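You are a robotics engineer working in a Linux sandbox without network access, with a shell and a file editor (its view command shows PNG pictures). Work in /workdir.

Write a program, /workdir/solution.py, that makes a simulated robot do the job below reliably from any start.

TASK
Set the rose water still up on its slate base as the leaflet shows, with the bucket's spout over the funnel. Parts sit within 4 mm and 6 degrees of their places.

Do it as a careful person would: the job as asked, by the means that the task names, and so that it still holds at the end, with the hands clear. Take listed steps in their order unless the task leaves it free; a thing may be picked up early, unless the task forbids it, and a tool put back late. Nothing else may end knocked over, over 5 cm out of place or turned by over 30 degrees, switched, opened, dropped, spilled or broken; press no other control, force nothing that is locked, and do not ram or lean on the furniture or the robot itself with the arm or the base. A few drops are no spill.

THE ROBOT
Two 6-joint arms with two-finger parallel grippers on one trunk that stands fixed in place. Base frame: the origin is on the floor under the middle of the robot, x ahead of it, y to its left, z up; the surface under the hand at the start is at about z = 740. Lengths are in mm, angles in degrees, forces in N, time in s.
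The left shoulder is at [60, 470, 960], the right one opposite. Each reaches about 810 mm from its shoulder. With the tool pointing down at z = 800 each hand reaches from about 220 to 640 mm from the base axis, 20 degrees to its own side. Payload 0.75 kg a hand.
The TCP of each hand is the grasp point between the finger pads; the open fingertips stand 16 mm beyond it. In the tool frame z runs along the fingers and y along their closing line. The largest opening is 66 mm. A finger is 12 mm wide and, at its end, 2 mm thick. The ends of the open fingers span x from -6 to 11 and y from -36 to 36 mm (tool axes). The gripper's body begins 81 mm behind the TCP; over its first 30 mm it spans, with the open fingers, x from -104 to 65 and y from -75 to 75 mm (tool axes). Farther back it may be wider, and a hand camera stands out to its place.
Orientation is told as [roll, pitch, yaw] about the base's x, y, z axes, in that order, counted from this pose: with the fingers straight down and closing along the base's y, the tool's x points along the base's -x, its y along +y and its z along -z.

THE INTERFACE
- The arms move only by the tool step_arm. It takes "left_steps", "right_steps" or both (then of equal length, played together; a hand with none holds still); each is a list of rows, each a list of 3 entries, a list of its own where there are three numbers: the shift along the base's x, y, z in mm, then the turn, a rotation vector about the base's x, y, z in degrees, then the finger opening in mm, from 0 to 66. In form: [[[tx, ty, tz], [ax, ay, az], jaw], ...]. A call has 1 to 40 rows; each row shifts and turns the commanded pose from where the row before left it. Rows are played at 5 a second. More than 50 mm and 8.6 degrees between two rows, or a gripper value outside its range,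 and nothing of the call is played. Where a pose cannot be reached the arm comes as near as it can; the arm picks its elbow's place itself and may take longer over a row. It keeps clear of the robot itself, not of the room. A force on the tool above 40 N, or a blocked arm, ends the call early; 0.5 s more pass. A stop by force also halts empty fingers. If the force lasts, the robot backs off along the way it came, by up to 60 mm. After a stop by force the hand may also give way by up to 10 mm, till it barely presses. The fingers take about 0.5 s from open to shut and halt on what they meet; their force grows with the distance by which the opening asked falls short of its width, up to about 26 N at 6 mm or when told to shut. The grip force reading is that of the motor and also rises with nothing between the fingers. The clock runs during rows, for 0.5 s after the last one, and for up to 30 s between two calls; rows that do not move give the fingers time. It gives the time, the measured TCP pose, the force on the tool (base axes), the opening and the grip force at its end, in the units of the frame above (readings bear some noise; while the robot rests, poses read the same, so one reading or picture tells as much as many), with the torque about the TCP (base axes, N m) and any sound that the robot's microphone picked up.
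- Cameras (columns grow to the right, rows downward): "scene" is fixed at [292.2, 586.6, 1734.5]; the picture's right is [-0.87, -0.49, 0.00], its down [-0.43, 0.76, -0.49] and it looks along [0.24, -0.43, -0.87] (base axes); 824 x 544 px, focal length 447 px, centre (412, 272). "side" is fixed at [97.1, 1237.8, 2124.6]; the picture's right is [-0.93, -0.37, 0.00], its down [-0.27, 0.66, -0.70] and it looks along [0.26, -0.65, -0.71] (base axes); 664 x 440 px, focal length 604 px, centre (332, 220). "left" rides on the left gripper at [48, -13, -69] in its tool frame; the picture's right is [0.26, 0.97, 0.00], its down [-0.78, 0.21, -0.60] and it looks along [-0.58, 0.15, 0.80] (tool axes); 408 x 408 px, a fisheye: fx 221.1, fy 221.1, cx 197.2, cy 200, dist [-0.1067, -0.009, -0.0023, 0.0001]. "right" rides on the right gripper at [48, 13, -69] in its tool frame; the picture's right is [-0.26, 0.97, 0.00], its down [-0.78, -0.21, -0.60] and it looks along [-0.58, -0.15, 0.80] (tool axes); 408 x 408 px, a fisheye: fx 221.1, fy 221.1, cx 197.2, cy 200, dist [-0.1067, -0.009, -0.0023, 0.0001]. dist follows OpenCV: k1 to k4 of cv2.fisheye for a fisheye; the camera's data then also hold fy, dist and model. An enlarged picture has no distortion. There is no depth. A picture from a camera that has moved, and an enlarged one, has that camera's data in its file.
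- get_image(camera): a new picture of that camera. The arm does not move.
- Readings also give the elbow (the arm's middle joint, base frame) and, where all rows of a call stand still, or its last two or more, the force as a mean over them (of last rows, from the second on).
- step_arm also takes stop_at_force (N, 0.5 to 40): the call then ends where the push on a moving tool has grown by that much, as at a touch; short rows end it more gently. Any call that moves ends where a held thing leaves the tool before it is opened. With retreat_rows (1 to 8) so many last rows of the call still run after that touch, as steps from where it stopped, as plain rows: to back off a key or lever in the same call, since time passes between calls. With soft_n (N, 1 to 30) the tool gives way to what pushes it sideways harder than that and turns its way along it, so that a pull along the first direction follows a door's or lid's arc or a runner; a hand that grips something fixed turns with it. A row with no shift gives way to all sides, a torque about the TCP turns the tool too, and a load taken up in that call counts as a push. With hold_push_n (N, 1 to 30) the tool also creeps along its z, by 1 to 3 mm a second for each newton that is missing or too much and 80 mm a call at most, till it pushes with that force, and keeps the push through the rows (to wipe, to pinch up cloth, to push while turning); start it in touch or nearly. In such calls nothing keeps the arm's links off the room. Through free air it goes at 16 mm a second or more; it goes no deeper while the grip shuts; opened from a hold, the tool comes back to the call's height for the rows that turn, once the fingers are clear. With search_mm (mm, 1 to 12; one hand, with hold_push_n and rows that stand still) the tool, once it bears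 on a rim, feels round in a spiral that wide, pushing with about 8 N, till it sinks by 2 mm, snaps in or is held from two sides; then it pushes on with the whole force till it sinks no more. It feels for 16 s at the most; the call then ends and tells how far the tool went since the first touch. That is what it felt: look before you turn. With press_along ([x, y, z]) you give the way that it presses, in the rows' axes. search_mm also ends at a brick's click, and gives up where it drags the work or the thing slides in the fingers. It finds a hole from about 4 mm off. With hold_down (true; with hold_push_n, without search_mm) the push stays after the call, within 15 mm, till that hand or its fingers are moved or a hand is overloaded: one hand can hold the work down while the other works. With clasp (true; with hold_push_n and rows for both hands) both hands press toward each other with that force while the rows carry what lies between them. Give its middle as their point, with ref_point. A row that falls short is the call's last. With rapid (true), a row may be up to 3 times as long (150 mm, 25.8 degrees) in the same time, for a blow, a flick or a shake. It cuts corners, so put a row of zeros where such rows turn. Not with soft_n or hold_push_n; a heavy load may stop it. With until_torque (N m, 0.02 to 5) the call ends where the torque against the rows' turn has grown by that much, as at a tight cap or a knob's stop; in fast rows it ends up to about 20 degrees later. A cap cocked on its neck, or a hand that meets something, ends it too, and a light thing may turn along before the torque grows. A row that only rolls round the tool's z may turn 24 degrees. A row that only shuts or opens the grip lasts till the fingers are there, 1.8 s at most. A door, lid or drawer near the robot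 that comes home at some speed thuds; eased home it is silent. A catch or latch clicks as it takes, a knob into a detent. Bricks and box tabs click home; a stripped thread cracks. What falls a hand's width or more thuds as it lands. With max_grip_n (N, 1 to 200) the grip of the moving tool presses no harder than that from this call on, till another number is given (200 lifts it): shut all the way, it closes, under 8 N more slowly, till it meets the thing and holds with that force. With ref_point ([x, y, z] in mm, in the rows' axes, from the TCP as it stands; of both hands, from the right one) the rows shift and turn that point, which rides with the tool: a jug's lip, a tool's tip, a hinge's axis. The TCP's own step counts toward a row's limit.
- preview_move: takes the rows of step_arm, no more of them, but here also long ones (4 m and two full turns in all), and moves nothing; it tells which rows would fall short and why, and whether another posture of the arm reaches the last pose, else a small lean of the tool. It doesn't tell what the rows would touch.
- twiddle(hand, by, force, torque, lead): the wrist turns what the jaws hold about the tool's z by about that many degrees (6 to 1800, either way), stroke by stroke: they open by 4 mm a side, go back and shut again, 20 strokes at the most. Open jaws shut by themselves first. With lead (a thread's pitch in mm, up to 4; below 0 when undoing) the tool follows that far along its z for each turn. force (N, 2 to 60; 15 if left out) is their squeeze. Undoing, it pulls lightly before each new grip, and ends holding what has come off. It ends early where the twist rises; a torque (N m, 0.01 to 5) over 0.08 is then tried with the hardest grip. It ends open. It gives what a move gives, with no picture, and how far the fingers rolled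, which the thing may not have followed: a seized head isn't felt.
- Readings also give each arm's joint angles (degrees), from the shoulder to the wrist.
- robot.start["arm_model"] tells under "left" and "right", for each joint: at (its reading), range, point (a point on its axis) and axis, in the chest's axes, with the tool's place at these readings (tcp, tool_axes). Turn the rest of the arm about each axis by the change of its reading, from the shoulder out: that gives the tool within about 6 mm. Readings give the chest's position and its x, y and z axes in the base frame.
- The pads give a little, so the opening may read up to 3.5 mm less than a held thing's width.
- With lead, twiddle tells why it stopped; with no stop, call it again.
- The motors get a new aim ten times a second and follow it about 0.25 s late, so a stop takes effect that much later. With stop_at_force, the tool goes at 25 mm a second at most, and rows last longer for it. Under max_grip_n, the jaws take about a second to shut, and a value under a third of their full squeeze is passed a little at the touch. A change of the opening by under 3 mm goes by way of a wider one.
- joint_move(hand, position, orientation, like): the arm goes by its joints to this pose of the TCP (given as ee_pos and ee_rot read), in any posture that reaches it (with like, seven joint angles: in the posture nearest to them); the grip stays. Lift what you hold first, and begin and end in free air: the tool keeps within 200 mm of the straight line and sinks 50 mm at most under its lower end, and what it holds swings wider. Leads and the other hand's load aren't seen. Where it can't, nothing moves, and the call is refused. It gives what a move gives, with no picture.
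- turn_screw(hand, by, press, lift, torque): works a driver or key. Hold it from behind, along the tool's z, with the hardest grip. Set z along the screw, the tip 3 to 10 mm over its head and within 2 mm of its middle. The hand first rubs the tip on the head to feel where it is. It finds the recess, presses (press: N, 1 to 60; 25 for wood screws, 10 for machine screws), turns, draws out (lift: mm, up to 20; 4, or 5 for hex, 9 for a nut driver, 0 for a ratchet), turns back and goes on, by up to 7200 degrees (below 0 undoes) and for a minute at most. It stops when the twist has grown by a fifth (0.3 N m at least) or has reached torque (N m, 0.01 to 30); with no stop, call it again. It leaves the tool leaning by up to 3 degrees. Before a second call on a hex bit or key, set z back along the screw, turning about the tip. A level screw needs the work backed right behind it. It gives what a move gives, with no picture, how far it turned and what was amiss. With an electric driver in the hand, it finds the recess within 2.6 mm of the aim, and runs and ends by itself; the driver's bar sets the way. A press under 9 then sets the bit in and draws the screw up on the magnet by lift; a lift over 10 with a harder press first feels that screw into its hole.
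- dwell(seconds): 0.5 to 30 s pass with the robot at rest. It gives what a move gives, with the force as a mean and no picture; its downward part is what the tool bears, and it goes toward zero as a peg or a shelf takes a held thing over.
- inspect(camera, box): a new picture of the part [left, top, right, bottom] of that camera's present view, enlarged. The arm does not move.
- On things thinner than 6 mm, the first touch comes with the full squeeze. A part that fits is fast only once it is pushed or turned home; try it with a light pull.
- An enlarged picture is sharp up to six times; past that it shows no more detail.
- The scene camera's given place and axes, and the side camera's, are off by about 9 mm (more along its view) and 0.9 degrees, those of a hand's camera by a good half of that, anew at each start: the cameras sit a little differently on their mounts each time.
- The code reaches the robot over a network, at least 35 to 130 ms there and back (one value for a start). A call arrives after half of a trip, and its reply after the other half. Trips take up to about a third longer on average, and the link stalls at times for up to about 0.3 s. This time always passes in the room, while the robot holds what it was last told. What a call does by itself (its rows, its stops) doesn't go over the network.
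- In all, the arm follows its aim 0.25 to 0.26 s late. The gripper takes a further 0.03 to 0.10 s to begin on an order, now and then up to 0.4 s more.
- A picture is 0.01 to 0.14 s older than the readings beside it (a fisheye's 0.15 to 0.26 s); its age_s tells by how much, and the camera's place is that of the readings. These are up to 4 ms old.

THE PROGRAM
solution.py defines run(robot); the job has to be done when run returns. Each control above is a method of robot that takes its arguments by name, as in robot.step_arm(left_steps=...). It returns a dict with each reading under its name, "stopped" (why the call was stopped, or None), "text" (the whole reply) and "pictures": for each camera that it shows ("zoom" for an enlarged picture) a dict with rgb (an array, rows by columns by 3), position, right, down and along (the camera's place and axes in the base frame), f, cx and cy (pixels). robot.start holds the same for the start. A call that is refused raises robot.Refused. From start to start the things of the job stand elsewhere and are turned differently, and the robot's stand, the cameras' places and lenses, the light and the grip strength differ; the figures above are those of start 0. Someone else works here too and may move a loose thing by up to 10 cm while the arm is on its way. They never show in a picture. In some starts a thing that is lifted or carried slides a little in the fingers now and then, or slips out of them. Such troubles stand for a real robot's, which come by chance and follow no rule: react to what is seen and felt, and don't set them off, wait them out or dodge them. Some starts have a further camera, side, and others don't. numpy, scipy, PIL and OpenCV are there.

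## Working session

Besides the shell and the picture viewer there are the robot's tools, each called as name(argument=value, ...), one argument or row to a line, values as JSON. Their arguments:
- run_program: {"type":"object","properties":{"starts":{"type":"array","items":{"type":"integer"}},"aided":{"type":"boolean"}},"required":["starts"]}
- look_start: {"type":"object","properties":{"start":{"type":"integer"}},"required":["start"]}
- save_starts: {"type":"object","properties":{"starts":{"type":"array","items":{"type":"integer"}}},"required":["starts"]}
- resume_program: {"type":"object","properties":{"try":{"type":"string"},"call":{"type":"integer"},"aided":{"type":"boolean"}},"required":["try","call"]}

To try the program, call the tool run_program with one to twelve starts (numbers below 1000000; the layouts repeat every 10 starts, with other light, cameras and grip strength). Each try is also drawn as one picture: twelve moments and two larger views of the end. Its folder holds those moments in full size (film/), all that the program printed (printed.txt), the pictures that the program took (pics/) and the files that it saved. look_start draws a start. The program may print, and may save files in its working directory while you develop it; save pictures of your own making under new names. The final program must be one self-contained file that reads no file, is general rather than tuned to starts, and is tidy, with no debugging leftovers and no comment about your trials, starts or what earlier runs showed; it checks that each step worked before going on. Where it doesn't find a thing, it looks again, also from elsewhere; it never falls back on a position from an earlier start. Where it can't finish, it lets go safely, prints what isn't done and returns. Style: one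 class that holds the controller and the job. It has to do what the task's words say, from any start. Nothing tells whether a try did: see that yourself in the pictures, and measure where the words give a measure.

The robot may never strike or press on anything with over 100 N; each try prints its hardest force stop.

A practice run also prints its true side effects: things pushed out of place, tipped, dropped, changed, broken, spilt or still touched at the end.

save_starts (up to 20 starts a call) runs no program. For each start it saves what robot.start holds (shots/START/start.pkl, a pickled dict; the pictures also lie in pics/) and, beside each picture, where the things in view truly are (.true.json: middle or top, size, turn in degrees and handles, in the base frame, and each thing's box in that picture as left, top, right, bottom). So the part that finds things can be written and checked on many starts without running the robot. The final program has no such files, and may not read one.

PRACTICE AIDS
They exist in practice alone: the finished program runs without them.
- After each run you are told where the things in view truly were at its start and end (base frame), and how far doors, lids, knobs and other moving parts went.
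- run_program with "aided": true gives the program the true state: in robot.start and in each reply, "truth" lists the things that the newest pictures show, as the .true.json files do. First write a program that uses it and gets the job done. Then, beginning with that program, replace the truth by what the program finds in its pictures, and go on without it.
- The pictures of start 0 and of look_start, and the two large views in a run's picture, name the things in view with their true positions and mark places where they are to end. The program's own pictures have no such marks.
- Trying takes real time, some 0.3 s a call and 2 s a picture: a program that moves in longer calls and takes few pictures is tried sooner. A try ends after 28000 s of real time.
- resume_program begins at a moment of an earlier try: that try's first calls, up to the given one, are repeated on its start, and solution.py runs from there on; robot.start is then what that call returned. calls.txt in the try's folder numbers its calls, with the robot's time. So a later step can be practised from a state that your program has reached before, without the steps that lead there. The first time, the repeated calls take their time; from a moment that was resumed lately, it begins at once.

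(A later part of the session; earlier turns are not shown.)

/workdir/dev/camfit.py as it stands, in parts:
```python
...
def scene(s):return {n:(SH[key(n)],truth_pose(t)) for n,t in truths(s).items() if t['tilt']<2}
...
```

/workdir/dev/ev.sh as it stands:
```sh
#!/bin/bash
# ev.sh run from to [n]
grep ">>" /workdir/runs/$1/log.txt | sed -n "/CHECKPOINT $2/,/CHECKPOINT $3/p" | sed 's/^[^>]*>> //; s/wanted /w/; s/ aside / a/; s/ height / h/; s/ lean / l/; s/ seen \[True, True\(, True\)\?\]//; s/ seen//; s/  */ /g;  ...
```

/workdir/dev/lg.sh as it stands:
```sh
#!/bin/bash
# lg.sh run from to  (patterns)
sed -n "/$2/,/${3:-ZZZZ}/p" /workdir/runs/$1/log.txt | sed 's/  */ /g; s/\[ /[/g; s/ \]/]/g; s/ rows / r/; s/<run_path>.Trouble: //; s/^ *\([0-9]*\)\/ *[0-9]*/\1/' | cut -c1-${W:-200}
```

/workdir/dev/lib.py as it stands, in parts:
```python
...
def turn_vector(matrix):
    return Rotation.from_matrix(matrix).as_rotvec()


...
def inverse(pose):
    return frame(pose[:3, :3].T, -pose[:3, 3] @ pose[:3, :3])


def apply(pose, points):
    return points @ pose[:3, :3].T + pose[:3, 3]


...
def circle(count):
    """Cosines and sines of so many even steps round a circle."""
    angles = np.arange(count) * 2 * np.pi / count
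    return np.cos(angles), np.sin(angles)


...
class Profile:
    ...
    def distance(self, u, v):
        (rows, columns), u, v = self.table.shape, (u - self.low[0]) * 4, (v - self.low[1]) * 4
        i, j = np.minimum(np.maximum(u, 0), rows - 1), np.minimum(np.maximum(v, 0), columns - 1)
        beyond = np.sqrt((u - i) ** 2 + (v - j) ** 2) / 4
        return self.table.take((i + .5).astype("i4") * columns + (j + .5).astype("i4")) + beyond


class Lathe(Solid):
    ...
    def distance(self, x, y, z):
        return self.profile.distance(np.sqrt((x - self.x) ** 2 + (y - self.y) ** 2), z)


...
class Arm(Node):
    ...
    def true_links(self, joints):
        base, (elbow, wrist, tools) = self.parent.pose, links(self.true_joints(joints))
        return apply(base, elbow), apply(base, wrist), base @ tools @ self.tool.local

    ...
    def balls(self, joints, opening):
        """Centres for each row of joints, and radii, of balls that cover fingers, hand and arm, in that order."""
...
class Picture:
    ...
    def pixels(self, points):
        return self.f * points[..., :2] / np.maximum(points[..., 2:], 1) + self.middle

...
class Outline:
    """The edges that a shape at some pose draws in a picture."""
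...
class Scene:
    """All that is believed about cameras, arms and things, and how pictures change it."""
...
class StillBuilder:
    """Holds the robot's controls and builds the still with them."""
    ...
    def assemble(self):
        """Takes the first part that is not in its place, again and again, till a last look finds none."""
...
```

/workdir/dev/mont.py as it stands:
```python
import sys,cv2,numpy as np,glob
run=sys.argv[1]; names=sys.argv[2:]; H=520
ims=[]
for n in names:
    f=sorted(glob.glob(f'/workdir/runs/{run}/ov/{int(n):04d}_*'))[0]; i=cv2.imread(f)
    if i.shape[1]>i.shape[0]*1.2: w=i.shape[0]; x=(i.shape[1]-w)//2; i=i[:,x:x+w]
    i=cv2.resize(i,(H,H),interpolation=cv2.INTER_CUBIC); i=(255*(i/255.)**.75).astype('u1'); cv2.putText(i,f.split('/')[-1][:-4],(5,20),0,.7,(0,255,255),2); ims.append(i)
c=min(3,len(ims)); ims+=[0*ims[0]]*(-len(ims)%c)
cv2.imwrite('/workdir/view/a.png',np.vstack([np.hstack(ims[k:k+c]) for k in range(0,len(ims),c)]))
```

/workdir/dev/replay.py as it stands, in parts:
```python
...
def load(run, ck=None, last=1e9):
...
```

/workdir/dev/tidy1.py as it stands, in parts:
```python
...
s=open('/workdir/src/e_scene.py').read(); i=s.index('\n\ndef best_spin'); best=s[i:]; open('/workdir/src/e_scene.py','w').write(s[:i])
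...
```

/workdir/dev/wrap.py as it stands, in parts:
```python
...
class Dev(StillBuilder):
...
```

View /workdir/runs/019_start97/film.png

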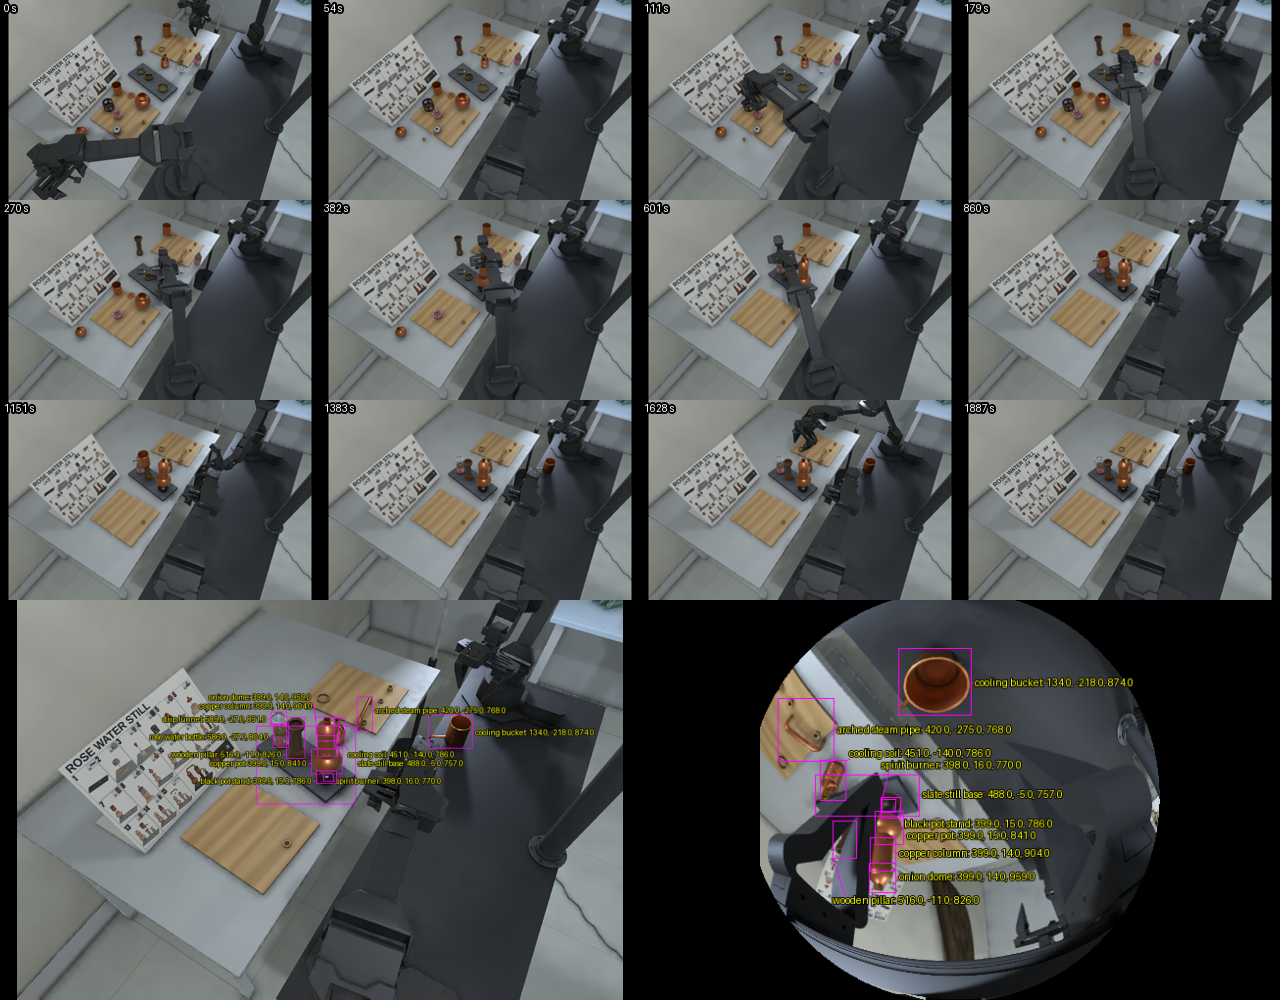

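```bash
cd /workdir/dev; export OMP_NUM_THREADS=1 OPENBLAS_NUM_THREADS=1; cat > t_gap.py <<'E'
from replay import *
run,ck,last,names=sys.argv[1],sys.argv[2],int(sys.argv[3]),sys.argv[4:]
m,b,r=load(run,ck,last); np.set_printoptions(precision=0,suppress=True,linewidth=200)
of=m.StillBuilder.follow
def follow(s,arm,legs,pace,free):
    J=np.vstack([np.array([np.interp(p,range(len(l)),a) for a in l.T]) for l in legs for p in np.linspace(0,len(l)-1,13)])
    C,R=arm.balls(J,round(arm.grip.width if arm.held else arm.jaw)); print('call',s.robot.n+1,'legs',len(legs),'pace',pace,'held',arm.held and arm.held.name)
    for n in names:
        t=s.scene.things[n]
        if t is arm.held: continue
        g=t.shape.distance(m.apply(m.inverse(t.pose),C.reshape(-1,3))).reshape(len(J),-1)-R
        print('  ',n,'arm',g.min(1),'ball',np.unravel_index(g.argmin(),g.shape)[1])
        if arm.held:
            T=arm.true_links(J)[2]; P=m.apply(arm.held.local,arm.held.shape.point[::5]); L=P@T[:,:3,:3].transpose(0,2,1)+T[:,None,:3,3]
            print('  ',n,'load',t.shape.distance(m.apply(m.inverse(t.pose),L.reshape(-1,3))).reshape(len(J),-1).min(1))
    if len(legs)>1 or pace>20: print('   nodes',[ (arm.true_links(l[-1:])[2][0,:3,3]).round().tolist() for l in legs],'\n',np.array([l[0] for l in legs]+[legs[-1][-1]])/m.DEG)
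    of(s,arm,legs,pace,free)
m.StillBuilder.follow=follow
try: b.assemble()
except Diverged as e: print('div',e)
E
python t_gap.py 019_start97 coil 373 bucket pillar
```

```text
call 363 legs 1 pace 44 held None
   bucket arm [ -2.   6.  21.  38.  55.  73.  87. 101. 115. 129. 143. 156. 170.] ball 9
   pillar arm [ 66.  58.  54.  57.  67.  81.  94. 108. 120. 132. 146. 159. 172.] ball 2
   nodes [[524.0, -229.0, 901.0]] 
 [[  39.   41.   49.   18.   66.  -42.]
 [  13.   45.   63.   42.   88. -114.]]
call 365 legs 1 pace 14 held None
   bucket arm [170. 168. 165. 163. 160. 159. 155. 153. 151. 148. 146. 144. 140.] ball 68
   pillar arm [173. 169. 166. 163. 161. 158. 156. 153. 152. 148. 146. 144. 141.] ball 31
call 367 legs 1 pace 14 held None
   bucket arm [140. 139. 138. 136. 135. 134. 133. 131. 130. 129. 128. 127. 125.] ball 68
   pillar arm [142. 141. 140. 139. 138. 137. 136. 135. 133. 132. 131. 130. 129.] ball 1
call 368 legs 1 pace 8 held None
   bucket arm [125. 125. 124. 123. 123. 122. 121. 121. 120. 119. 119. 118. 117.] ball 68
   pillar arm [128. 128. 127. 127. 126. 126. 125. 125. 124. 124. 123. 122. 122.] ball 1
call 370 legs 1 pace 10 held coil
   bucket arm [116. 117. 117. 117. 117. 117. 118. 118. 118. 119. 119. 120. 120.] ball 68
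   bucket load [138. 137. 136. 135. 135. 134. 133. 132. 131. 130. 128. 127. 126.]
   pillar arm [126. 126. 126. 126. 126. 126. 126. 126. 124. 123. 123. 123. 122.] ball 25
   pillar load [110. 110. 110. 110. 110. 110. 109. 109. 109. 109. 109. 109. 109.]
call 372 legs 2 pace 32 held coil
   bucket arm [120. 110.  97.  86.  78.  69.  61.  59.  67.  84. 106. 132. 160. 160. 154. 148. 141. 133. 128. 124. 118. 114. 111. 109. 109. 109.] ball 0
   bucket load [129. 114.  99.  87.  68.  59.  50.  40.  35.  27.  30.  55.  81.  81.  75.  69.  63.  57.  52.  47.  43.  39.  35.  31.  28.  25.]
   pillar arm [124. 111.  99.  93.  88.  89.  99. 113. 131. 153. 178. 204. 232. 232. 226. 220. 214. 207. 201. 196. 191. 187. 183. 179. 176. 175.] ball 1
   pillar load [111. 105. 100.  82.  72.  66.  60.  55.  60.  76. 100. 127. 154. 154. 147. 141. 135. 130. 125. 120. 115. 111. 107. 104. 100.  97.]
   nodes [[508.0, -66.0, 1140.0], [516.0, -14.0, 1084.0]] 
 [[  20.   45.   69.   44.   78. -114.]
 [  35.   28.   46.   23.   68.  -34.]
 [  46.   32.   50.   -4.   54.    4.]]
div (374, 'inspect')
```

```bash
cd /workdir; W=4500 dev/ev.sh 019_start99 basket NONE 120 | sed 's/STILL[^;]*;/STILL;/g'
```

```text
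CHECKPOINT basket call 210;PICK basket left width 12 tilt 15 cost 1.2 at [534.2 277.3 778. ] q [-22.9 34.4 89.6 1.4 42.5 -9.8];in hand: shift [ 0.1 -0.2 -1. ] turn [ 0.2 0.1 -0.1] width 10.3;w70.8 a2.8 h70.1 l0.3;w70.8 a2.4 h69.7 l0.4;w70.8 a2.4 h69.7 l0.4 [F, ?];w50.8 a1.5 h54.2 l0.4;w38.8 a0.9 h41.3 l0.3;w19.3 a0.3 h18.1 l0.3;w-2.0 a0.3 h-0.2 l0.2;check a1.4 h-0.9 l0.1;check a1.2 h-0.1 l0.2;check a7.2 h9.6 l0.4;CHECKPOINT basket2 call 238;PICK basket left width 12 tilt 30 cost 1.2 at [457.1 70.8 932.5] q [-45. 24. 79.2 -0.7 48.1 -1.5];TROUBLE the basket is not where it was;STILL;CHECKPOINT basket3 call 254;check a0.8 h-0.4 l0.2;check a0.8 h-0.4 l0.2 [?, ?];CHECKPOINT dome call 259;PICK dome left width 19 tilt 15 cost 1.2 at [339.8 104.3 771. ] q [-53.1 27.4 103.6 2.6 35.3 -12.6];TROUBLE the dome is not where it was;STILL;CHECKPOINT dome2 call 279;found dome L0 [291.6 32. 771. ] tilt 0 q0.77 -> T 0.79;PICK dome left width 19 tilt 15 cost 1.2 at [291.6 31.9 771.1] q [-62.4 32.2 94.5 2. 39.5 -11.8];in hand: shift [ 0.7 -0.1 -0.7] turn [-0.7 0.3 -0.1] width 18.2;w36.9 a1.5 h36.1 l0.1;w36.9 a1.7 h36.9 l0.2;w36.9 a1.7 h36.9 l0.2 [F, T];w16.9 a1.1 h16.3 l0.1;w4.9 a0.7 h5.6 l0.2;w-2.0 a1.0 h0.0 l0.4;check a0.5 h0.1 l0.1;check a0.6 h0.0 l0.0;check a11.3 h4.6 l1.2;CHECKPOINT dome3 call 308;PICK dome left width 19 tilt 45 cost 1.2 at [457.6 70.5 968. ] q [-43.5 15.7 91.1 -8.6 29.8 9.5];in hand: shift [ 0.1 -0. 0.8] turn [-0.1 1.3 0. ] width 18.1;w36.9 a2.7 h37.4 l0.2;w36.9 a2.8 h37.3 l0.3;w36.9 a2.8 h37.3 l0.3 [F, T];w16.9 a0.9 h15.5 l0.3;w4.9 a0.3 h6.3 l0.1;w-2.0 a0.9 h0.6 l0.1;check a0.4 h0.3 l0.2;check a0.8 h0.0 l0.1 [T, ?];check a10.7 h4.9 l1.3;CHECKPOINT dome4 call 334;PICK dome left width 19 tilt 15 cost 1.2 at [458.9 70.8 967.9] q [-46.8 36.3 47.7 4.6 84.3 -27.4];in hand: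 shift [-1.4 -0.1 -1.9] turn [-0. 0.1 0.1] width 18.2;w36.9 a1.5 h35.3 l0.1;w36.9 a1.7 h35.5 l0.2;w36.9 a1.7 h35.5 l0.2 [F, ?];w16.9 a0.9 h16.3 l0.2;w4.9 a0.3 h4.8 l0.3;w-2.0 a0.0 h0.1 l0.3;check a0.1 h0.2 l0.1;check a0.2 h0.1 l0.0 [T, ?];check a8.9 h5.8 l1.0;CHECKPOINT dome5 call 360;PICK dome right width 19 tilt 45 cost 1.2 at [459. 71.4 967.6] q [52.2 36.9 56.7 2.3 43.4 2.3];in hand: shift [ 0.2 -0.1 1.1] turn [ 0.2 1.2 -0. ] width 18.1;w36.9 a1.0 h35.6 l0.3;w36.9 a1.2 h35.9 l0.6;w36.9 a1.2 h35.9 l0.6 [F, ?];w16.9 a1.2 h15.0 l0.1;w4.9 a1.6 h1.9 l0.4;w-2.0 a0.4 h0.6 l0.1;check a0.3 h0.1 l0.2;check a0.3 h0.1 l0.2 [?, ?];check a8.0 h6.1 l0.8 [T, ?];CHECKPOINT dome6 call 387;PICK dome left width 19 tilt 30 cost 1.2 at [458.2 71.4 966.7] q [-36.8 29.1 64.1 -26.2 69.4 55. ];in hand: shift [ 2. -0.1 0.7] turn [ 0.1 0.8 -0.2] width 18.0;w36.9 a1.1 h35.6 l0.3;w36.9 a1.3 h35.8 l0.4;w36.9 a1.3 h35.8 l0.4 [F, T];w16.9 a1.1 h18.2 l0.3;w4.9 a0.5 h6.0 l0.2;w-2.0 a0.9 h-0.0 l0.3;check a0.4 h-0.3 l0.1;check a0.5 h-0.2 l0.0;check a9.9 h5.0 l1.2 [T, ?];CHECKPOINT dome7 call 414;PICK dome left width 19 tilt 30 cost 1.2 at [459.8 71.3 967.5] q [-53.5 33.6 55.9 24.6 78.7 -64.7];in hand: shift [ 0.3 -0.1 2.2] turn [0.1 0.5 0.1] width 18.1;w36.9 a0.6 h37.9 l0.2;w36.9 a0.4 h38.1 l0.4;w36.9 a0.4 h38.1 l0.4 [F, ?];w16.9 a0.8 h18.8 l0.3;w4.9 a0.4 h5.9 l0.2;w-2.0 a0.3 h0.4 l0.2;check a0.6 h-0.5 l0.1;check a0.8 h-0.3 l0.0;check a8.2 h5.6 l0.9 [T, ?];CHECKPOINT dome8 call 441;PICK dome left width 19 tilt 45 cost 1.2 at [460.4 72.2 967.4] q [-29.8 40.8 50. -46.9 88.1 88.8];in hand: shift [ 0.1 -0. 0.2] turn [0.2 1.4 0. ] width 18.2;w36.9 a0.9 h35.1 l0.7;w36.9 a0.7 h35.1 l0.4;w36.9 a0.7 h35.1 l0.4 [F, ?];w16.9 a0.7 h15.5 l0.3;w4.9 a0.3 h5.5 l0.1;w-2.0 a0.5 h0.5 l0.2;check a0.5 h0.4 l0.2;check a0.2 h0.1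 l0.1;check a8.2 h5.9 l0.8 [T, ?];CHECKPOINT dome9 call 467;PICK dome left width 19 tilt -15 cost 1.2 at [460.2 72.1 967.4] q [ -40.2 37.9 45.2 -12.9 88.1 -132.2];in hand: shift [-0.2 -0.1 0.6] turn [-0.2 0. -0.1] width 18.0;w36.9 a1.3 h36.5 l0.4 [T, ?];w36.9 a1.4 h36.7 l0.4;w36.9 a1.4 h36.7 l0.4 [F, ?];w16.9 a0.5 h17.2 l0.0 [T, ?];w16.9 a0.6 h17.1 l0.0;w16.9 a0.6 h17.1 l0.0 [F, ?];w4.9 a0.6 h5.6 l0.1 [T, ?];w-2.0 a0.3 h-0.1 l0.3 [T, ?];
```

```bash
cd /workdir; grep "_side" runs/019_start99/log.txt | sed 's/  */ /g; s/| [a-z ]* ? q0.00 s0.00//g' | cut -c1-230 | sed -n 1,34p; python dev/mont.py 019_start99 238 308 307
```

```text
 403/ 60 0063_side | burner + q0.57 s0.40 x1 d0.3 | slate ? q0.15 s0.58
 433/ 62 0072_side | burner ? q0.31 s0.59 | slate ? q0.07 s0.53
 500/ 69 0087_side | wick ho ? q0.23 s0.43 | burner - q0.08 s0.70 | slate ? q0.03 s0.51
 544/ 72 0098_side | wick ho - q0.27 s0.74 | burner ? q0.06 s0.53 | slate ? q0.05 s0.54
 622/ 78 0113_side | stand ? q0.26 s0.56 | slate ? q0.09 s0.50 | burner ? q0.16 s0.07 | wick ho ? q0.14 s0.38
 669/ 82 0124_side | stand ? q0.32 s0.52 | slate ? q0.10 s0.44 | burner ? q0.24 s0.16 | wick ho - q0.10 s0.70
 728/ 88 0140_side | pot - q0.14 s0.98 | stand ? q0.11 s0.58 | slate - q0.06 s0.62 | burner ? q0.06 s0.37 | wick ho - q0.04 s0.68
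 740/ 89 0144_side | pot - q0.13 s0.97 | stand ? q0.07 s0.48 | slate ? q0.05 s0.54 | burner ? q0.39 s0.05 | wick ho ? q0.15 s0.08
 752/ 91 0148_side | pot - q0.13 s0.99 | stand ? q0.07 s0.47 | slate ? q0.05 s0.56 | burner ? q0.39 s0.06 
 782/ 93 0157_side | pot - q0.11 s1.00 | stand ? q0.07 s0.31 | slate ? q0.05 s0.52 | burner ? q0.26 s0.10 
 842/ 99 0173_side | sieve - q0.27 s0.85 | pot - q0.12 s0.79 | slate ? q0.04 s0.46 | burner ? q0.16 s0.16  | stand ? q0.08 s0.49
 879/101 0184_side | sieve ? q0.16 s0.40 | pot - q0.08 s0.96 | slate ? q0.03 s0.43 | burner ? q0.11 s0.10  | stand ? q0.09 s0.34
 929/106 0199_side | column - q0.26 s0.64 | pot - q0.12 s0.79 | slate ? q0.04 s0.58   | stand - q0.06 s0.61 | sieve ? q0.15 s0.21
 969/109 0210_side | column - q0.34 s0.72 x35 d0.0 | pot ? q0.05 s0.57 | slate ? q0.05 s0.56 | burner ? q0.19 s0.05  | stand ? q0.10 s0.43 
1020/116 0225_side | basket - q0.26 s0.87 | column ? q0.22 s0.53 | slate ? q0.07 s0.38  | pot ? q0.12 s0.41 
1064/120 0238_side | basket + q0.54 s0.70 x111 d12.6 | column + q0.41 s0.43 x8 d0.6 | slate ? q0.06 s0.29  | pot ? q0.03 s0.30 
1088/124 0246_side | slate - q0.21 s0.68
1092/125 0248_side | burner ? q0.58 s0.15 x42 d0.0
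1095/125 0250_side | stand ? q0.16 s0.12
1099/126 0252_side | pot ? q0.06 s0.58
1101/126 0254_side | column - q0.27 s0.81
1116/130 0259_side | basket ? q0.62 s0.39 x62 d0.0 | column ? q0.32 s0.51 | slate ? q0.07 s0.25  | pot ? q0.06 s0.28 
1145/135 0269_side | slate - q0.18 s0.69
1149/135 0271_side | burner ? q0.17 s0.11
1154/136 0273_side | stand ? q0.14 s0.22
1158/136 0275_side | pot ? q0.05 s0.46
1162/137 0277_side | column - q0.25 s0.66
1163/137 0279_side | basket ? q0.12 s0.46
1174/140 0282_side | dome - q0.11 s0.67
1223/146 0297_side | dome - q0.18 s0.74 | column + q0.43 s0.33 x10 d0.3 | slate ? q0.05 s0.36  | pot ? q0.10 s0.40  | basket ? q0.23 s0.58
1265/151 0308_side | dome + q0.61 s0.98 x204 d11.7 | column + q0.52 s0.26 x16 d0.2 | slate ? q0.10 s0.30  | pot ? q0.15 s0.38  | basket ? q0.03 s0.05
1316/158 0323_side | dome - q0.12 s0.85 | column + q0.35 s0.58 x5 d0.3 | slate ? q0.07 s0.34 | pot ? q0.09 s0.33  | basket ? q0.10 s0.19
1359/162 0334_side | dome + q0.63 s0.99 x253 d10.9 | column + q0.36 s0.52 x4 d0.3 | slate ? q0.07 s0.27 | pot ? q0.04 s0.24  | basket ? q0.02 s0.06
1422/170 0349_side | dome - q0.15 s0.77 | column ? q0.30 s0.58 | slate ? q0.07 s0.31 | pot ? q0.12 s0.27  | basket ? q0.12 s0.18
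```

View /workdir/view/a.png

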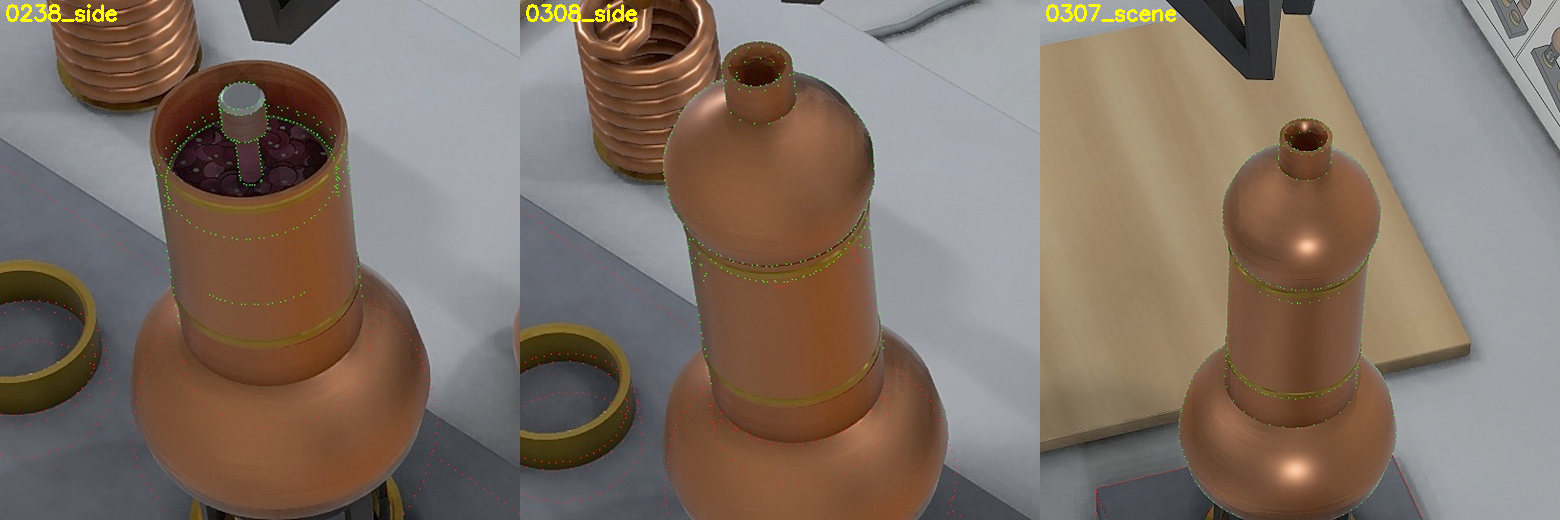

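```bash
cd /workdir; for r in 91 95 96 98; do echo "== $r"; grep ">>" runs/019_start$r/log.txt | grep -B7 -A3 "TROUBLE" | sed 's/^[^>]*>> //; s/wanted /w/; s/ aside / a/; s/ height / h/; s/ lean / l/; s/ seen \[True, True\(, True\)\?\]//; s/ seen//; s/  */ /g; s/STILL.*/STILL/' | cut -c1-110 | tr '\n' ';'; echo; done; grep "planned" runs/019_start9[1-8]/log.txt | grep -v None | grep -v NOTHING | cut -c1-120; sed -n 1,108p src/c_estimate.py
```

```text
== 91
w35.0 a3.4 h28.3 l1.0 [None, None];w35.0 a3.6 h28.4 l0.9;w15.0 a2.4 h9.5 l1.0;w15.0 a1.6 h11.6 l0.6;w3.0 a0.3 h3.2 l0.3;w-2.0 a0.6 h1.9 l0.1;w-6.0 a1.2 h3.9 l5.4;TROUBLE a place is beyond the left arm's reach;TROUBLE the stand cannot be set down as it lies in the hand;TROUBLE the stand cannot be set down as it lies in the hand;TROUBLE the stand cannot be set down as it lies in the hand;STILL;CHECKPOINT stand2 call 174;PICK stand right width 58 tilt 15 cost 0.0 at [ 369.5 -181.6 768.3] q [ 44.5 23.6 113.7 -3.4 26.8 9.4];
== 95
check a0.5 h-0.2 l0.8 [None, None];check a3.3 h-1.1 l2.7;CHECKPOINT bucket2 call 382;check a0.8 h0.4 l2.7 [None, None];check a0.9 h0.4 l2.8;CHECKPOINT coil call 386;PICK coil right width 19 tilt 30 cost 0.0 at [ 475.8 -247.2 786.5] q [ 34.1 22. 112.6 -37.5 23.2 56.5];TROUBLE the right arm stopped in row 9 (right hand): the held thing left the tool; the commanded pose is now t;TROUBLE the coil left the fingers;STILL;CHECKPOINT coil2 call 417;found coil L0 [ 480.6 -273.7 791.8] tilt 21 q0.56 -> False 0.56;--;w73.8 a0.1 h73.6 l0.0;w61.8 a0.7 h60.9 l0.5;w38.9 a0.2 h42.0 l0.0;w20.0 a4.3 h41.8 l1.8 [True, None];w73.8 a0.6 h73.4 l0.2;w61.8 a0.8 h60.2 l0.4;w38.2 a2.8 h41.6 l0.9 [None, True];TROUBLE the coil does not go in;STILL;CHECKPOINT coil3 call 523;PICK coil left width 19 tilt 60 cost 0.0 at [448.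 139.2 795.6] q [-20.2 52.4 69.3 -57.6 88. 122. ];
== 96
w4.8 a0.7 h4.8 l0.2;w-2.0 a0.6 h0.1 l0.2;check a1.0 h-0.2 l0.3;check a0.2 h0.0 l0.1;check a0.3 h0.2 l0.1;CHECKPOINT basket call 294;PICK basket left width 12 tilt 0 cost 0.0 at [326.3 334.4 778.1] q [-26.4 10.9 130.8 -0.8 37.7 4.4];TROUBLE the basket is not where it was;STILL;CHECKPOINT basket2 call 315;found basket L0 [381.6 292.3 778.1] tilt 0 q0.74 -> True 0.83;
== 98
w3.0 a0.1 h4.1 l0.1;w-2.0 a0.9 h1.0 l0.0;check a0.5 h0.3 l0.1;check a0.7 h0.1 l0.1;check a0.5 h0.4 l0.1;CHECKPOINT pot call 122;PICK pot left width 52 tilt 30 cost 0.0 at [316.4 286.1 782.9] q [-58.9 37.7 102.9 33. 87.2 138.9];TROUBLE the pot is not where it was;STILL;CHECKPOINT pot2 call 137;found pot L1 [386.4 232.1 781.9] tilt 101 q0.54 -> True 0.59;
runs/019_start91/log.txt: 495/ 79 planned wick holder ('wick holder', array([ 350., -100.,  740.]))
runs/019_start91/log.txt:1412/161 planned dome ('dome', array([447.8,  19.8, 780.4]))
runs/019_start92/log.txt:1583/193 planned bucket ('bucket', array([ 390., -100.,  740.]))
runs/019_start96/log.txt: 348/ 60 planned burner ('burner', array([390.,  60., 740.]))
runs/019_start96/log.txt: 669/ 82 planned stand ('stand', array([370.,  40., 740.]))
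runs/019_start96/log.txt: 878/108 planned pot ('pot', array([390.,  80., 740.]))
runs/019_start96/log.txt:1075/123 planned sieve ('sieve', array([390.,  60., 740.]))
runs/019_start96/log.txt:1310/152 planned basket ('basket', array([450.,  80., 740.]))
runs/019_start96/log.txt:1385/166 planned basket ('basket', array([450.,  80., 740.]))
runs/019_start98/log.txt:1261/141 planned bottle ('bottle', array([430.,  20., 740.]))
runs/019_start98/log.txt:1463/180 planned funnel ('funnel', array([370.,  20., 740.]))
runs/019_start98/log.txt:1637/196 planned pillar ('pillar', array([410.,  20., 740.]))
runs/019_start98/log.txt:1838/219 planned bucket ('bucket', array([410.,  20., 740.]))
runs/019_start98/log.txt:2074/239 planned coil ('coil', array([410.,  20., 740.]))


# ------------------------------------------------------------------ estimation
# Cameras, arms and things are frames in one tree. One Kalman filter holds the errors of them all.

class Filter:
    """The joint covariance of the errors of all its members."""

    def __init__(self):
        self.members, self.covariance = [], np.zeros((0, 0))

    def enrol(self, member, covariance):
        """Takes in a member with `absorb`; gives its slice of the state."""
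        first = len(self.covariance)
        self.covariance = block_diag(self.covariance, covariance)
        self.members.append(member)
        return slice(first, len(self.covariance))

    def surprise(self, jacobian, miss, noise):
        """The squared size of a measurement's miss, in standard errors."""
        return miss @ np.linalg.solve(jacobian @ self.covariance @ jacobian.T + noise, miss)

    def update(self, measure):
        """Takes in a measurement; `measure` gives its jacobian, miss and noise at the present estimate."""
        moved = np.zeros(len(self.covariance))
        for _ in range(2):
            jacobian, miss, noise = measure()
            shared = self.covariance @ jacobian.T
            gain = shared @ np.linalg.inv(jacobian @ shared + noise)
            step = gain @ (miss + jacobian @ moved) - moved
            moved += step
            for member in self.members:
                member.absorb(step[member.slot])
        shrunk = self.covariance - gain @ shared.T
        self.covariance = (shrunk + shrunk.T) / 2

    def redefine(self, slot, rows, noise):
        """From now on the errors in the slot are `rows` times the present state, plus noise."""
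        self.covariance[slot] = rows @ self.covariance
        self.covariance[:, slot] = self.covariance @ rows.T
        self.covariance[slot, slot] += noise


class Node:
    """A frame with an uncertain pose in its parent; its error is a twist in its own axes."""

    def __init__(self, belief, parent, local, covariance):
        self.belief, self.parent, self.local = belief, parent, local
        self.slot = belief.enrol(self, covariance)

    @property
    def pose(self):
        return self.parent.pose @ self.local if self.parent else self.local

    def absorb(self, error):
        self.local = self.local @ frame(turn(error[3:]), error[:3])

    def inherited(self, pivot):
        return self.parent.jacobian(pivot) if self.parent else np.zeros((6, len(self.belief.covariance)))

    def own(self, pivot):
        pose = self.pose
        return lever(pivot - pose[:3, 3]) @ both(pose[:3, :3])

    def jacobian(self, pivot):
        """How the filter's errors move this frame, as a twist in base axes about the pivot."""
        rows = self.inherited(pivot)
        rows[:, self.slot] = self.own(pivot)
        return rows


class Thing(Node):
    """A part or a piece of furniture.

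    `tried` holds the hand poses at which it has been pinched so far, `hints` the places that looked like it.
    """

    def __init__(self, belief, kind):
        super().__init__(belief, None, np.eye(4), np.eye(6))
        self.kind, self.name, self.shape = kind, kind.name, kind.shape
        self.known = self.seated = self.turn_seen = False
        self.tried, self.hints = [], []

    @property
    def centre(self):
        return apply(self.pose, self.shape.centre)

    def put(self, pose, covariance, beside=None, parent=None):
        """Believes the thing at the pose, with the errors of the node `beside` and more of its own."""
        self.parent, self.known, self.turn_seen = parent, True, False
        self.local = inverse(parent.pose) @ pose if parent else pose
        centre = self.centre
        rows, back = self.inherited(centre), np.linalg.inv(self.own(centre))
        rows = (beside.jacobian(centre) if beside else 0) - rows
        self.belief.redefine(self.slot, back @ rows, back @ covariance @ back.T)

    def hand_to(self, parent, covariance):
        """Leaves the thing where it is and lets it ride with another parent, or with none."""
        pose, centre = self.pose, self.centre
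        rows, back = self.jacobian(centre), np.linalg.inv(self.own(centre))
        self.parent, self.local = parent, inverse(parent.pose) @ pose if parent else pose
        self.belief.redefine(self.slot, back @ (rows - self.inherited(centre)), back @ covariance @ back.T)

    def loosen(self, covariance):
        self.hand_to(self.parent, covariance)


# ------------------------------------------------------------------------ arms
```

```bash
cd /workdir; W=3500 dev/ev.sh 019_start95 bucket pipe 100 | sed 's/STILL[^;]*;/STILL;/g'; W=120 dev/lg.sh 019_start95 'CHECKPOINT coil2' 'coil3' | grep -A4 -B1 "wanted 38" | head -40
```

```text
CHECKPOINT bucket call 356;PICK bucket right width 58 tilt -15 cost 0.0 at [ 340.2 -428.5 790.6] q [ -0.3 11.2 127.4 8.9 55.7 26.8];in hand: shift [ 1.1 -0.1 -0.2] turn [ 0.7 -0.4 0.8] width 58.1;w35.7 a1.7 h34.5 l0.4 [T, ?];w35.7 a1.7 h34.5 l0.4 [?, ?];w35.7 a1.3 h34.0 l0.5;w15.7 a0.7 h14.5 l0.4 [T, ?];w15.7 a0.7 h14.5 l0.4 [?, ?];w15.7 a0.5 h14.5 l0.4;w3.7 a0.8 h3.3 l0.4 [T, ?];w-2.0 a0.9 h-0.1 l0.2 [T, ?];check a0.5 h-0.2 l0.8;check a0.5 h-0.2 l0.8 [?, ?];check a3.3 h-1.1 l2.7;CHECKPOINT bucket2 call 382;check a0.8 h0.4 l2.7 [?, ?];check a0.9 h0.4 l2.8;CHECKPOINT coil call 386;PICK coil right width 19 tilt 30 cost 0.0 at [ 475.8 -247.2 786.5] q [ 34.1 22. 112.6 -37.5 23.2 56.5];TROUBLE the right arm stopped in row 9 (right hand): the held thing left the tool; the commanded pose is now the measured one;TROUBLE the coil left the fingers;STILL;CHECKPOINT coil2 call 417;found coil L0 [ 480.6 -273.7 791.8] tilt 21 q0.56 -> F 0.56;found coil L0 [ 480.6 -273.9 791.7] tilt 20 q0.54 -> F 0.54;found coil L0 [ 480.6 -273.8 791.9] tilt 21 q0.54 -> F 0.54;found coil L0 [ 480.5 -274. 791.8] tilt 20 q0.52 -> F 0.52;found coil L1 [ 488.6 -298.1 770.9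] tilt 94 q0.68 -> T 0.53;PICK coil right width 49.6 tilt 60 cost 2.4 at [ 484.5 -303.1 767.2] q [ 9.2 50.2 75.9 32.4 77.8 72.8];in hand: shift [-0.3 -0. -0.4] turn [-0. -0.4 -0. ] width 50.7;w93.8 a2.1 h91.5 l0.4;w93.8 a2.3 h91.8 l0.5;w93.8 a2.2 h91.5 l0.5;w73.8 a1.1 h71.2 l0.4;w61.8 a0.3 h60.8 l0.2;w38.8 a0.1 h41.8 l0.2;w19.8 a3.0 h41.9 l1.5;w73.8 a0.1 h73.0 l0.0;w61.8 a1.0 h61.3 l0.5;w39.3 a0.3 h42.0 l0.2;w20.0 a4.5 h42.1 l2.0 [T, ?];w73.8 a0.9 h74.1 l0.1;w61.8 a0.2 h62.4 l0.3;w40.4 a0.4 h41.9 l0.2;w19.9 a4.2 h41.4 l2.2 [T, ?];w73.8 a1.4 h76.2 l0.2;w61.8 a0.3 h61.2 l0.3;w39.2 a0.8 h41.8 l0.2;w19.8 a3.1 h41.2 l1.9;w73.8 a0.1 h73.6 l0.0;w61.8 a0.7 h60.9 l0.5;w38.9 a0.2 h42.0 l0.0;w20.0 a4.3 h41.8 l1.8 [T, ?];w73.8 a0.6 h73.4 l0.2;w61.8 a0.8 h60.2 l0.4;w38.2 a2.8 h41.6 l0.9 [?, T];TROUBLE the coil does not go in;STILL;CHECKPOINT coil3 call 523;PICK coil left width 19 tilt 60 cost 0.0 at [448. 139.2 795.6] q [-20.2 52.4 69.3 -57.6 88. 122. ];in hand: shift [-1.2 -0.1 -1.7] turn [ 0. 0.2 -0.2] width 18.3;w93.8 a3.3 h91.1 l0.6 [T, ?];w93.8 a3.3 h91.1 l0.6 [?, ?];w93.8 a3.4 h91.1 l0.3;w73.8 a0.9 h69.0 l0.6;w61.8 a0.7 h60.6 l0.5;w38.6 a0.6 h37.9 l0.3;w15.9 a0.8 h16.7 l0.1;w-2.0 a0.5 h0.1 l0.5;check a0.4 h-0.1 l0.2;check a0.4 h-0.1 l0.2 [?, ?];check a0.4 h-0.1 l0.2 [?, ?];CHECKPOINT pipe call 550;

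1753 0447_right | coil + q0.63 s0.42 x14 d0.1 | bucket + q0.46 s0.57 x2 d0.0 | pot ? q0.75 s0.08 | sieve ? q0.00 s0.00 |
1753 >> wanted 38.8 aside 0.1 height 41.8 lean 0.2 seen [True, True]
1762 #448 r r9 pos [478.8 -103.2 978.1] F [-1.7 -1.8 13.4] w 50.7 
1766 0449_right | coil + q0.67 s0.45 x8 d0.1 | bucket + q0.49 s0.54 x10 d2.3 | pot ? q0.75 s0.07 | sieve ? q0.00 s0.00 |
1766 >> wanted 19.8 aside 3.0 height 41.9 lean 1.5 seen [True, True]
1775 #450 r r11 pos [479. -105. 1008.6] F [0.5 0.9 -3.7] w 50.7 
--
1947 0479_right | coil + q0.62 s0.45 x5 d0.0 | bucket + q0.62 s0.53 x3 d0.0 | pot ? q0.75 s0.07 | sieve ? q0.00 s0.00 | 
1947 >> wanted 38.9 aside 0.2 height 42.0 lean 0.0 seen [True, True]
1966 #480 r r9 pos [478.2 -101.9 977.6] F [-1.6 -1.6 14.7] w 50.7 
1970 0481_right | coil + q0.62 s0.42 x11 d0.1 | bucket ? q0.61 s0.51 x32 d0.0 | sieve ? q0.00 s0.00 | column + q0.74 s0.
1970 >> wanted 20.0 aside 4.3 height 41.8 lean 1.8 seen [True, None]
1985 #482 r r11 pos [478.5 -104.5 1008.7] F [3.1 1.6 -3.2] w 49.6 
--
2015 0487_right | coil ? q0.59 s0.43 x27 d0.0 | bucket + q0.58 s0.52 x4 d0.0 | sieve ? q0.00 s0.00 | column + q0.78 s0.1
2015 >> wanted 38.2 aside 2.8 height 41.6 lean 0.9 seen [None, True]
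2028 #488 r r9 pos [478.3 -100.6 977.6] F [-3.2 -1.7 14.3] w 49.6 
2028 >> TROUBLE the coil does not go in
2039 #489 r r15 pos [479.1 -100.7 1026.7] F [0.1 0.3 -3.6] w 49.6 
2041 #490 r r0 pos [478.9 -100.8 1027.2] F [-3.4 -1.2 -3.3] w 49.6 
```

```bash
cd /workdir; W=130 dev/lg.sh 019_start91 'CHECKPOINT stand call' 'CHECKPOINT stand2' | grep -v "_scene\|_side" | head -60
```

```text
699 >> CHECKPOINT stand call 129
711 planned stand ('stand', None)
711 >> PICK stand left width 58 tilt 65 cost 3.0 at [362.9 430.6 768.2] q [-33.3 43.9 104.2 44.4 91. -156.]
718 #132 r r27 pos [113.1 -215.6 1038.7] F [0.8 3. 1.6] w 31.3 
727 #133 l r40 pos [379.5 403.9 874.3] F [-2.9 1. 1.1] w 65.5 
728 #134 l r2 pos [379.9 404.1 874.2] F [-3.8 1.2 0.9] w 65.5 
730 ends stand q0.53 other 0.39 
732 #136 l r9 pos [380.2 417. 839.] F [-0.1 -0.4 1.2] w 65.5 
734 ends stand q0.54 other 0.57 
734 0135_left | stand + q0.53 s1.00 x2 d0.1
736 #138 l r7 pos [378.1 425.1 820.4] F [-0.3 -0.9 1.5] w 65.5 
739 #139 l r7 pos [377.9 428.3 808.8] F [-0.3 -0.3 1.1] w 65.5 
742 #140 l r8 pos [377.8 429.3 808.9] F [1.8 -2.7 2.3] w 57.3 
747 #141 l r10 pos [377.8 428.9 839.5] F [3.2 -1.9 -4.1] w 57.3 
749 0137_left | stand + q0.54 s1.00 x1 d0.0
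749 0142_left | stand + q0.52 s0.99 x0 d0.3
749 >> in hand: shift [0.2 0. 0.1] turn [-0.8 -0.3 0.] width 57.3
766 #143 l r40 pos [561.7 -32.3 950.7] F [-4.8 6. -1.5] w 57.3 
771 #144 l r12 pos [559.5 -100.8 833.9] F [-4.3 7.5 1.6] w 57.3 
773 0145_left | stand + q0.47 s0.97 x1 d0.3 | slate + q0.69 s0.51 x4 d0.2 | burner + q0.69 s0.19 x0 d0.0 | wick ho + q0.58 s0.41 x
773 >> wanted 35.0 aside 3.4 height 28.3 lean 1.0 seen [True, True]
773 >> wanted 35.0 aside 3.4 height 28.3 lean 1.0 seen [None, None]
776 >> wanted 35.0 aside 3.6 height 28.4 lean 0.9 seen [True, True]
780 #147 l r7 pos [561. -97.2 815.8] F [-1.7 2.5 1.8] w 57.3 
783 0148_left | stand + q0.48 s0.89 x0 d0.0 | slate + q0.74 s0.46 x5 d0.1 | burner + q0.80 s0.19 x2 d0.0 | wick ho + q0.51 s0.37 x
783 >> wanted 15.0 aside 2.4 height 9.5 lean 1.0 seen [True, True]
787 #149 l r6 pos [561.2 -98. 817.9] F [2.8 -6.6 -5.5] w 57.3 
789 0150_left | stand + q0.50 s0.87 x0 d0.0 | slate + q0.69 s0.51 x2 d0.1 | burner ? q0.83 s0.13 | wick ho + q0.47 s0.36 x0 d0.0
789 >> wanted 15.0 aside 1.6 height 11.6 lean 0.6 seen [True, True]
793 #151 l r7 pos [563.3 -97.6 810.4] F [-2.2 4.3 2.6] w 57.3 
796 0152_left | stand + q0.57 s0.73 x1 d0.1 | slate + q0.66 s0.52 x3 d0.1 | burner + q0.80 s0.21 x1 d0.0 | wick ho + q0.57 s0.38 x
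796 >> wanted 3.0 aside 0.3 height 3.2 lean 0.3 seen [True, True]
801 #153 l r7 pos [564. -97.2 809.6] F [-2.3 5.4 6.2] w 57.3 
804 0154_left | stand + q0.60 s0.72 x4 d0.0 | slate + q0.66 s0.53 x5 d0.1 | burner + q0.72 s0.22 x1 d0.0 | wick ho + q0.49 s0.45 x
804 >> wanted -2.0 aside 0.6 height 1.9 lean 0.1 seen [True, True]
810 #155 l r9 pos [566.4 -98.9 812.6] F [-1.1 7.1 7.5] w 57.3 
813 0156_left | stand + q0.54 s0.75 x38 d2.1 | slate + q0.70 s0.48 x8 d0.1 | burner + q0.77 s0.21 x4 d0.0 | wick ho + q0.49 s0.35 
813 >> wanted -6.0 aside 1.2 height 3.9 lean 5.4 seen [True, True]
813 >> TROUBLE a place is beyond the left arm's reach
819 #157 l r11 pos [562.1 -99. 837.9] F [0.8 -5. -5.8] w 57.3 
820 >> TROUBLE the stand cannot be set down as it lies in the hand
820 >> TROUBLE the stand cannot be set down as it lies in the hand
820 >> TROUBLE the stand cannot be set down as it lies in the hand
835 #158 l r40 pos [370.9 -186.9 851.] F [1.3 -0.3 0.9] w 57.3 
840 #159 l r15 pos [365.2 -178.8 822.9] F [0.9 -0.8 0.1] w 57.3 
847 #161 l r8 pos [365.4 -179.3 805.2] F [-1.4 4.4 1.2] w 57.3 
849 0160_left | stand + q0.50 s0.98 x0 d0.3
852 #163 l r5 pos [364.9 -180.1 800.8] F [-2.5 4.3 2.] w 57.3 
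854 #164 l r6 pos [366.2 -180.3 802.2] F [-1.3 3.7 2.] w 65.9 
857 #165 l r9 pos [358.1 -165.1 842.8] F [1.1 -5.6 -3.7] w 65.9 
859 ends stand q0.54 other 0.51 
859 0162_left | stand + q0.48 s0.98 x0 d0.1
867 #167 l r40 pos [105.2 202. 1036.] F [0.9 -2.6 1.4] w 65.9 
869 #168 l r7 pos [114.8 219. 1037.1] F [0.8 -1.8 1.5] w 65.9 
871 0166_left | stand + q0.54 s1.00 x2 d1.7
881 >> STILL burn 0.3/0.4/0.2 wick 0.5/-0.1/0.3
881 >> CHECKPOINT stand2 call 174
```

```bash
cd /workdir/dev; export OMP_NUM_THREADS=1 OPENBLAS_NUM_THREADS=1; cat > t_spout.py <<'E'
from replay import *
m,b,r=load('019_start97','bucket',361); keep=[]
op=m.Dev.photograph
def ph(s,name,box,patch=None):
    p=op(s,name,box,patch); keep.append(p); return p
m.Dev.photograph=ph
ot=m.Scene.take_in; fits={}
def ti(s,t,p,f):
    if t.name=='bucket': fits[p.tag]=(p,f)
    return ot(s,t,p,f)
m.Scene.take_in=ti
try: b.assemble()
except Diverged as e: pass
t=b.scene.things['bucket']; ims=[]
for tag in ('0359_right','0360_scene','0361_side'):
    p,f=fits[tag]; row=[]
    for pose in (f.pose, m.inverse(p.camera.pose)@t.pose):
        o=m.Outline(p,t.kind.detail,pose,None,120); c=o.pixels.mean(0); h=int(np.ptp(o.pixels,axis=0).max()*.7); x0,y0=(c-h).astype(int)
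        im=cv2.resize(p.rgb[max(y0,0):y0+2*h,max(x0,0):x0+2*h,::-1],(480,480),interpolation=cv2.INTER_CUBIC); k=480/(2*h)
        for q in (o.pixels-[x0,y0])*k: cv2.circle(im,q.astype(int).tolist(),1,(0,255,0),-1)
        row.append(im)
    ims.append(np.vstack(row))
    print(tag, np.degrees(m.turn_vector((m.inverse(t.pose)@p.camera.pose@f.pose)[:3,:3])))
cv2.imwrite('/workdir/view/a.png',np.hstack(ims))
E
python t_spout.py
```

```text
0359_right [ 0.7  0.2 -3.8]
0360_scene [-0.2 -0.2  0.2]
0361_side [-0.3  0.1 -0.1]
```

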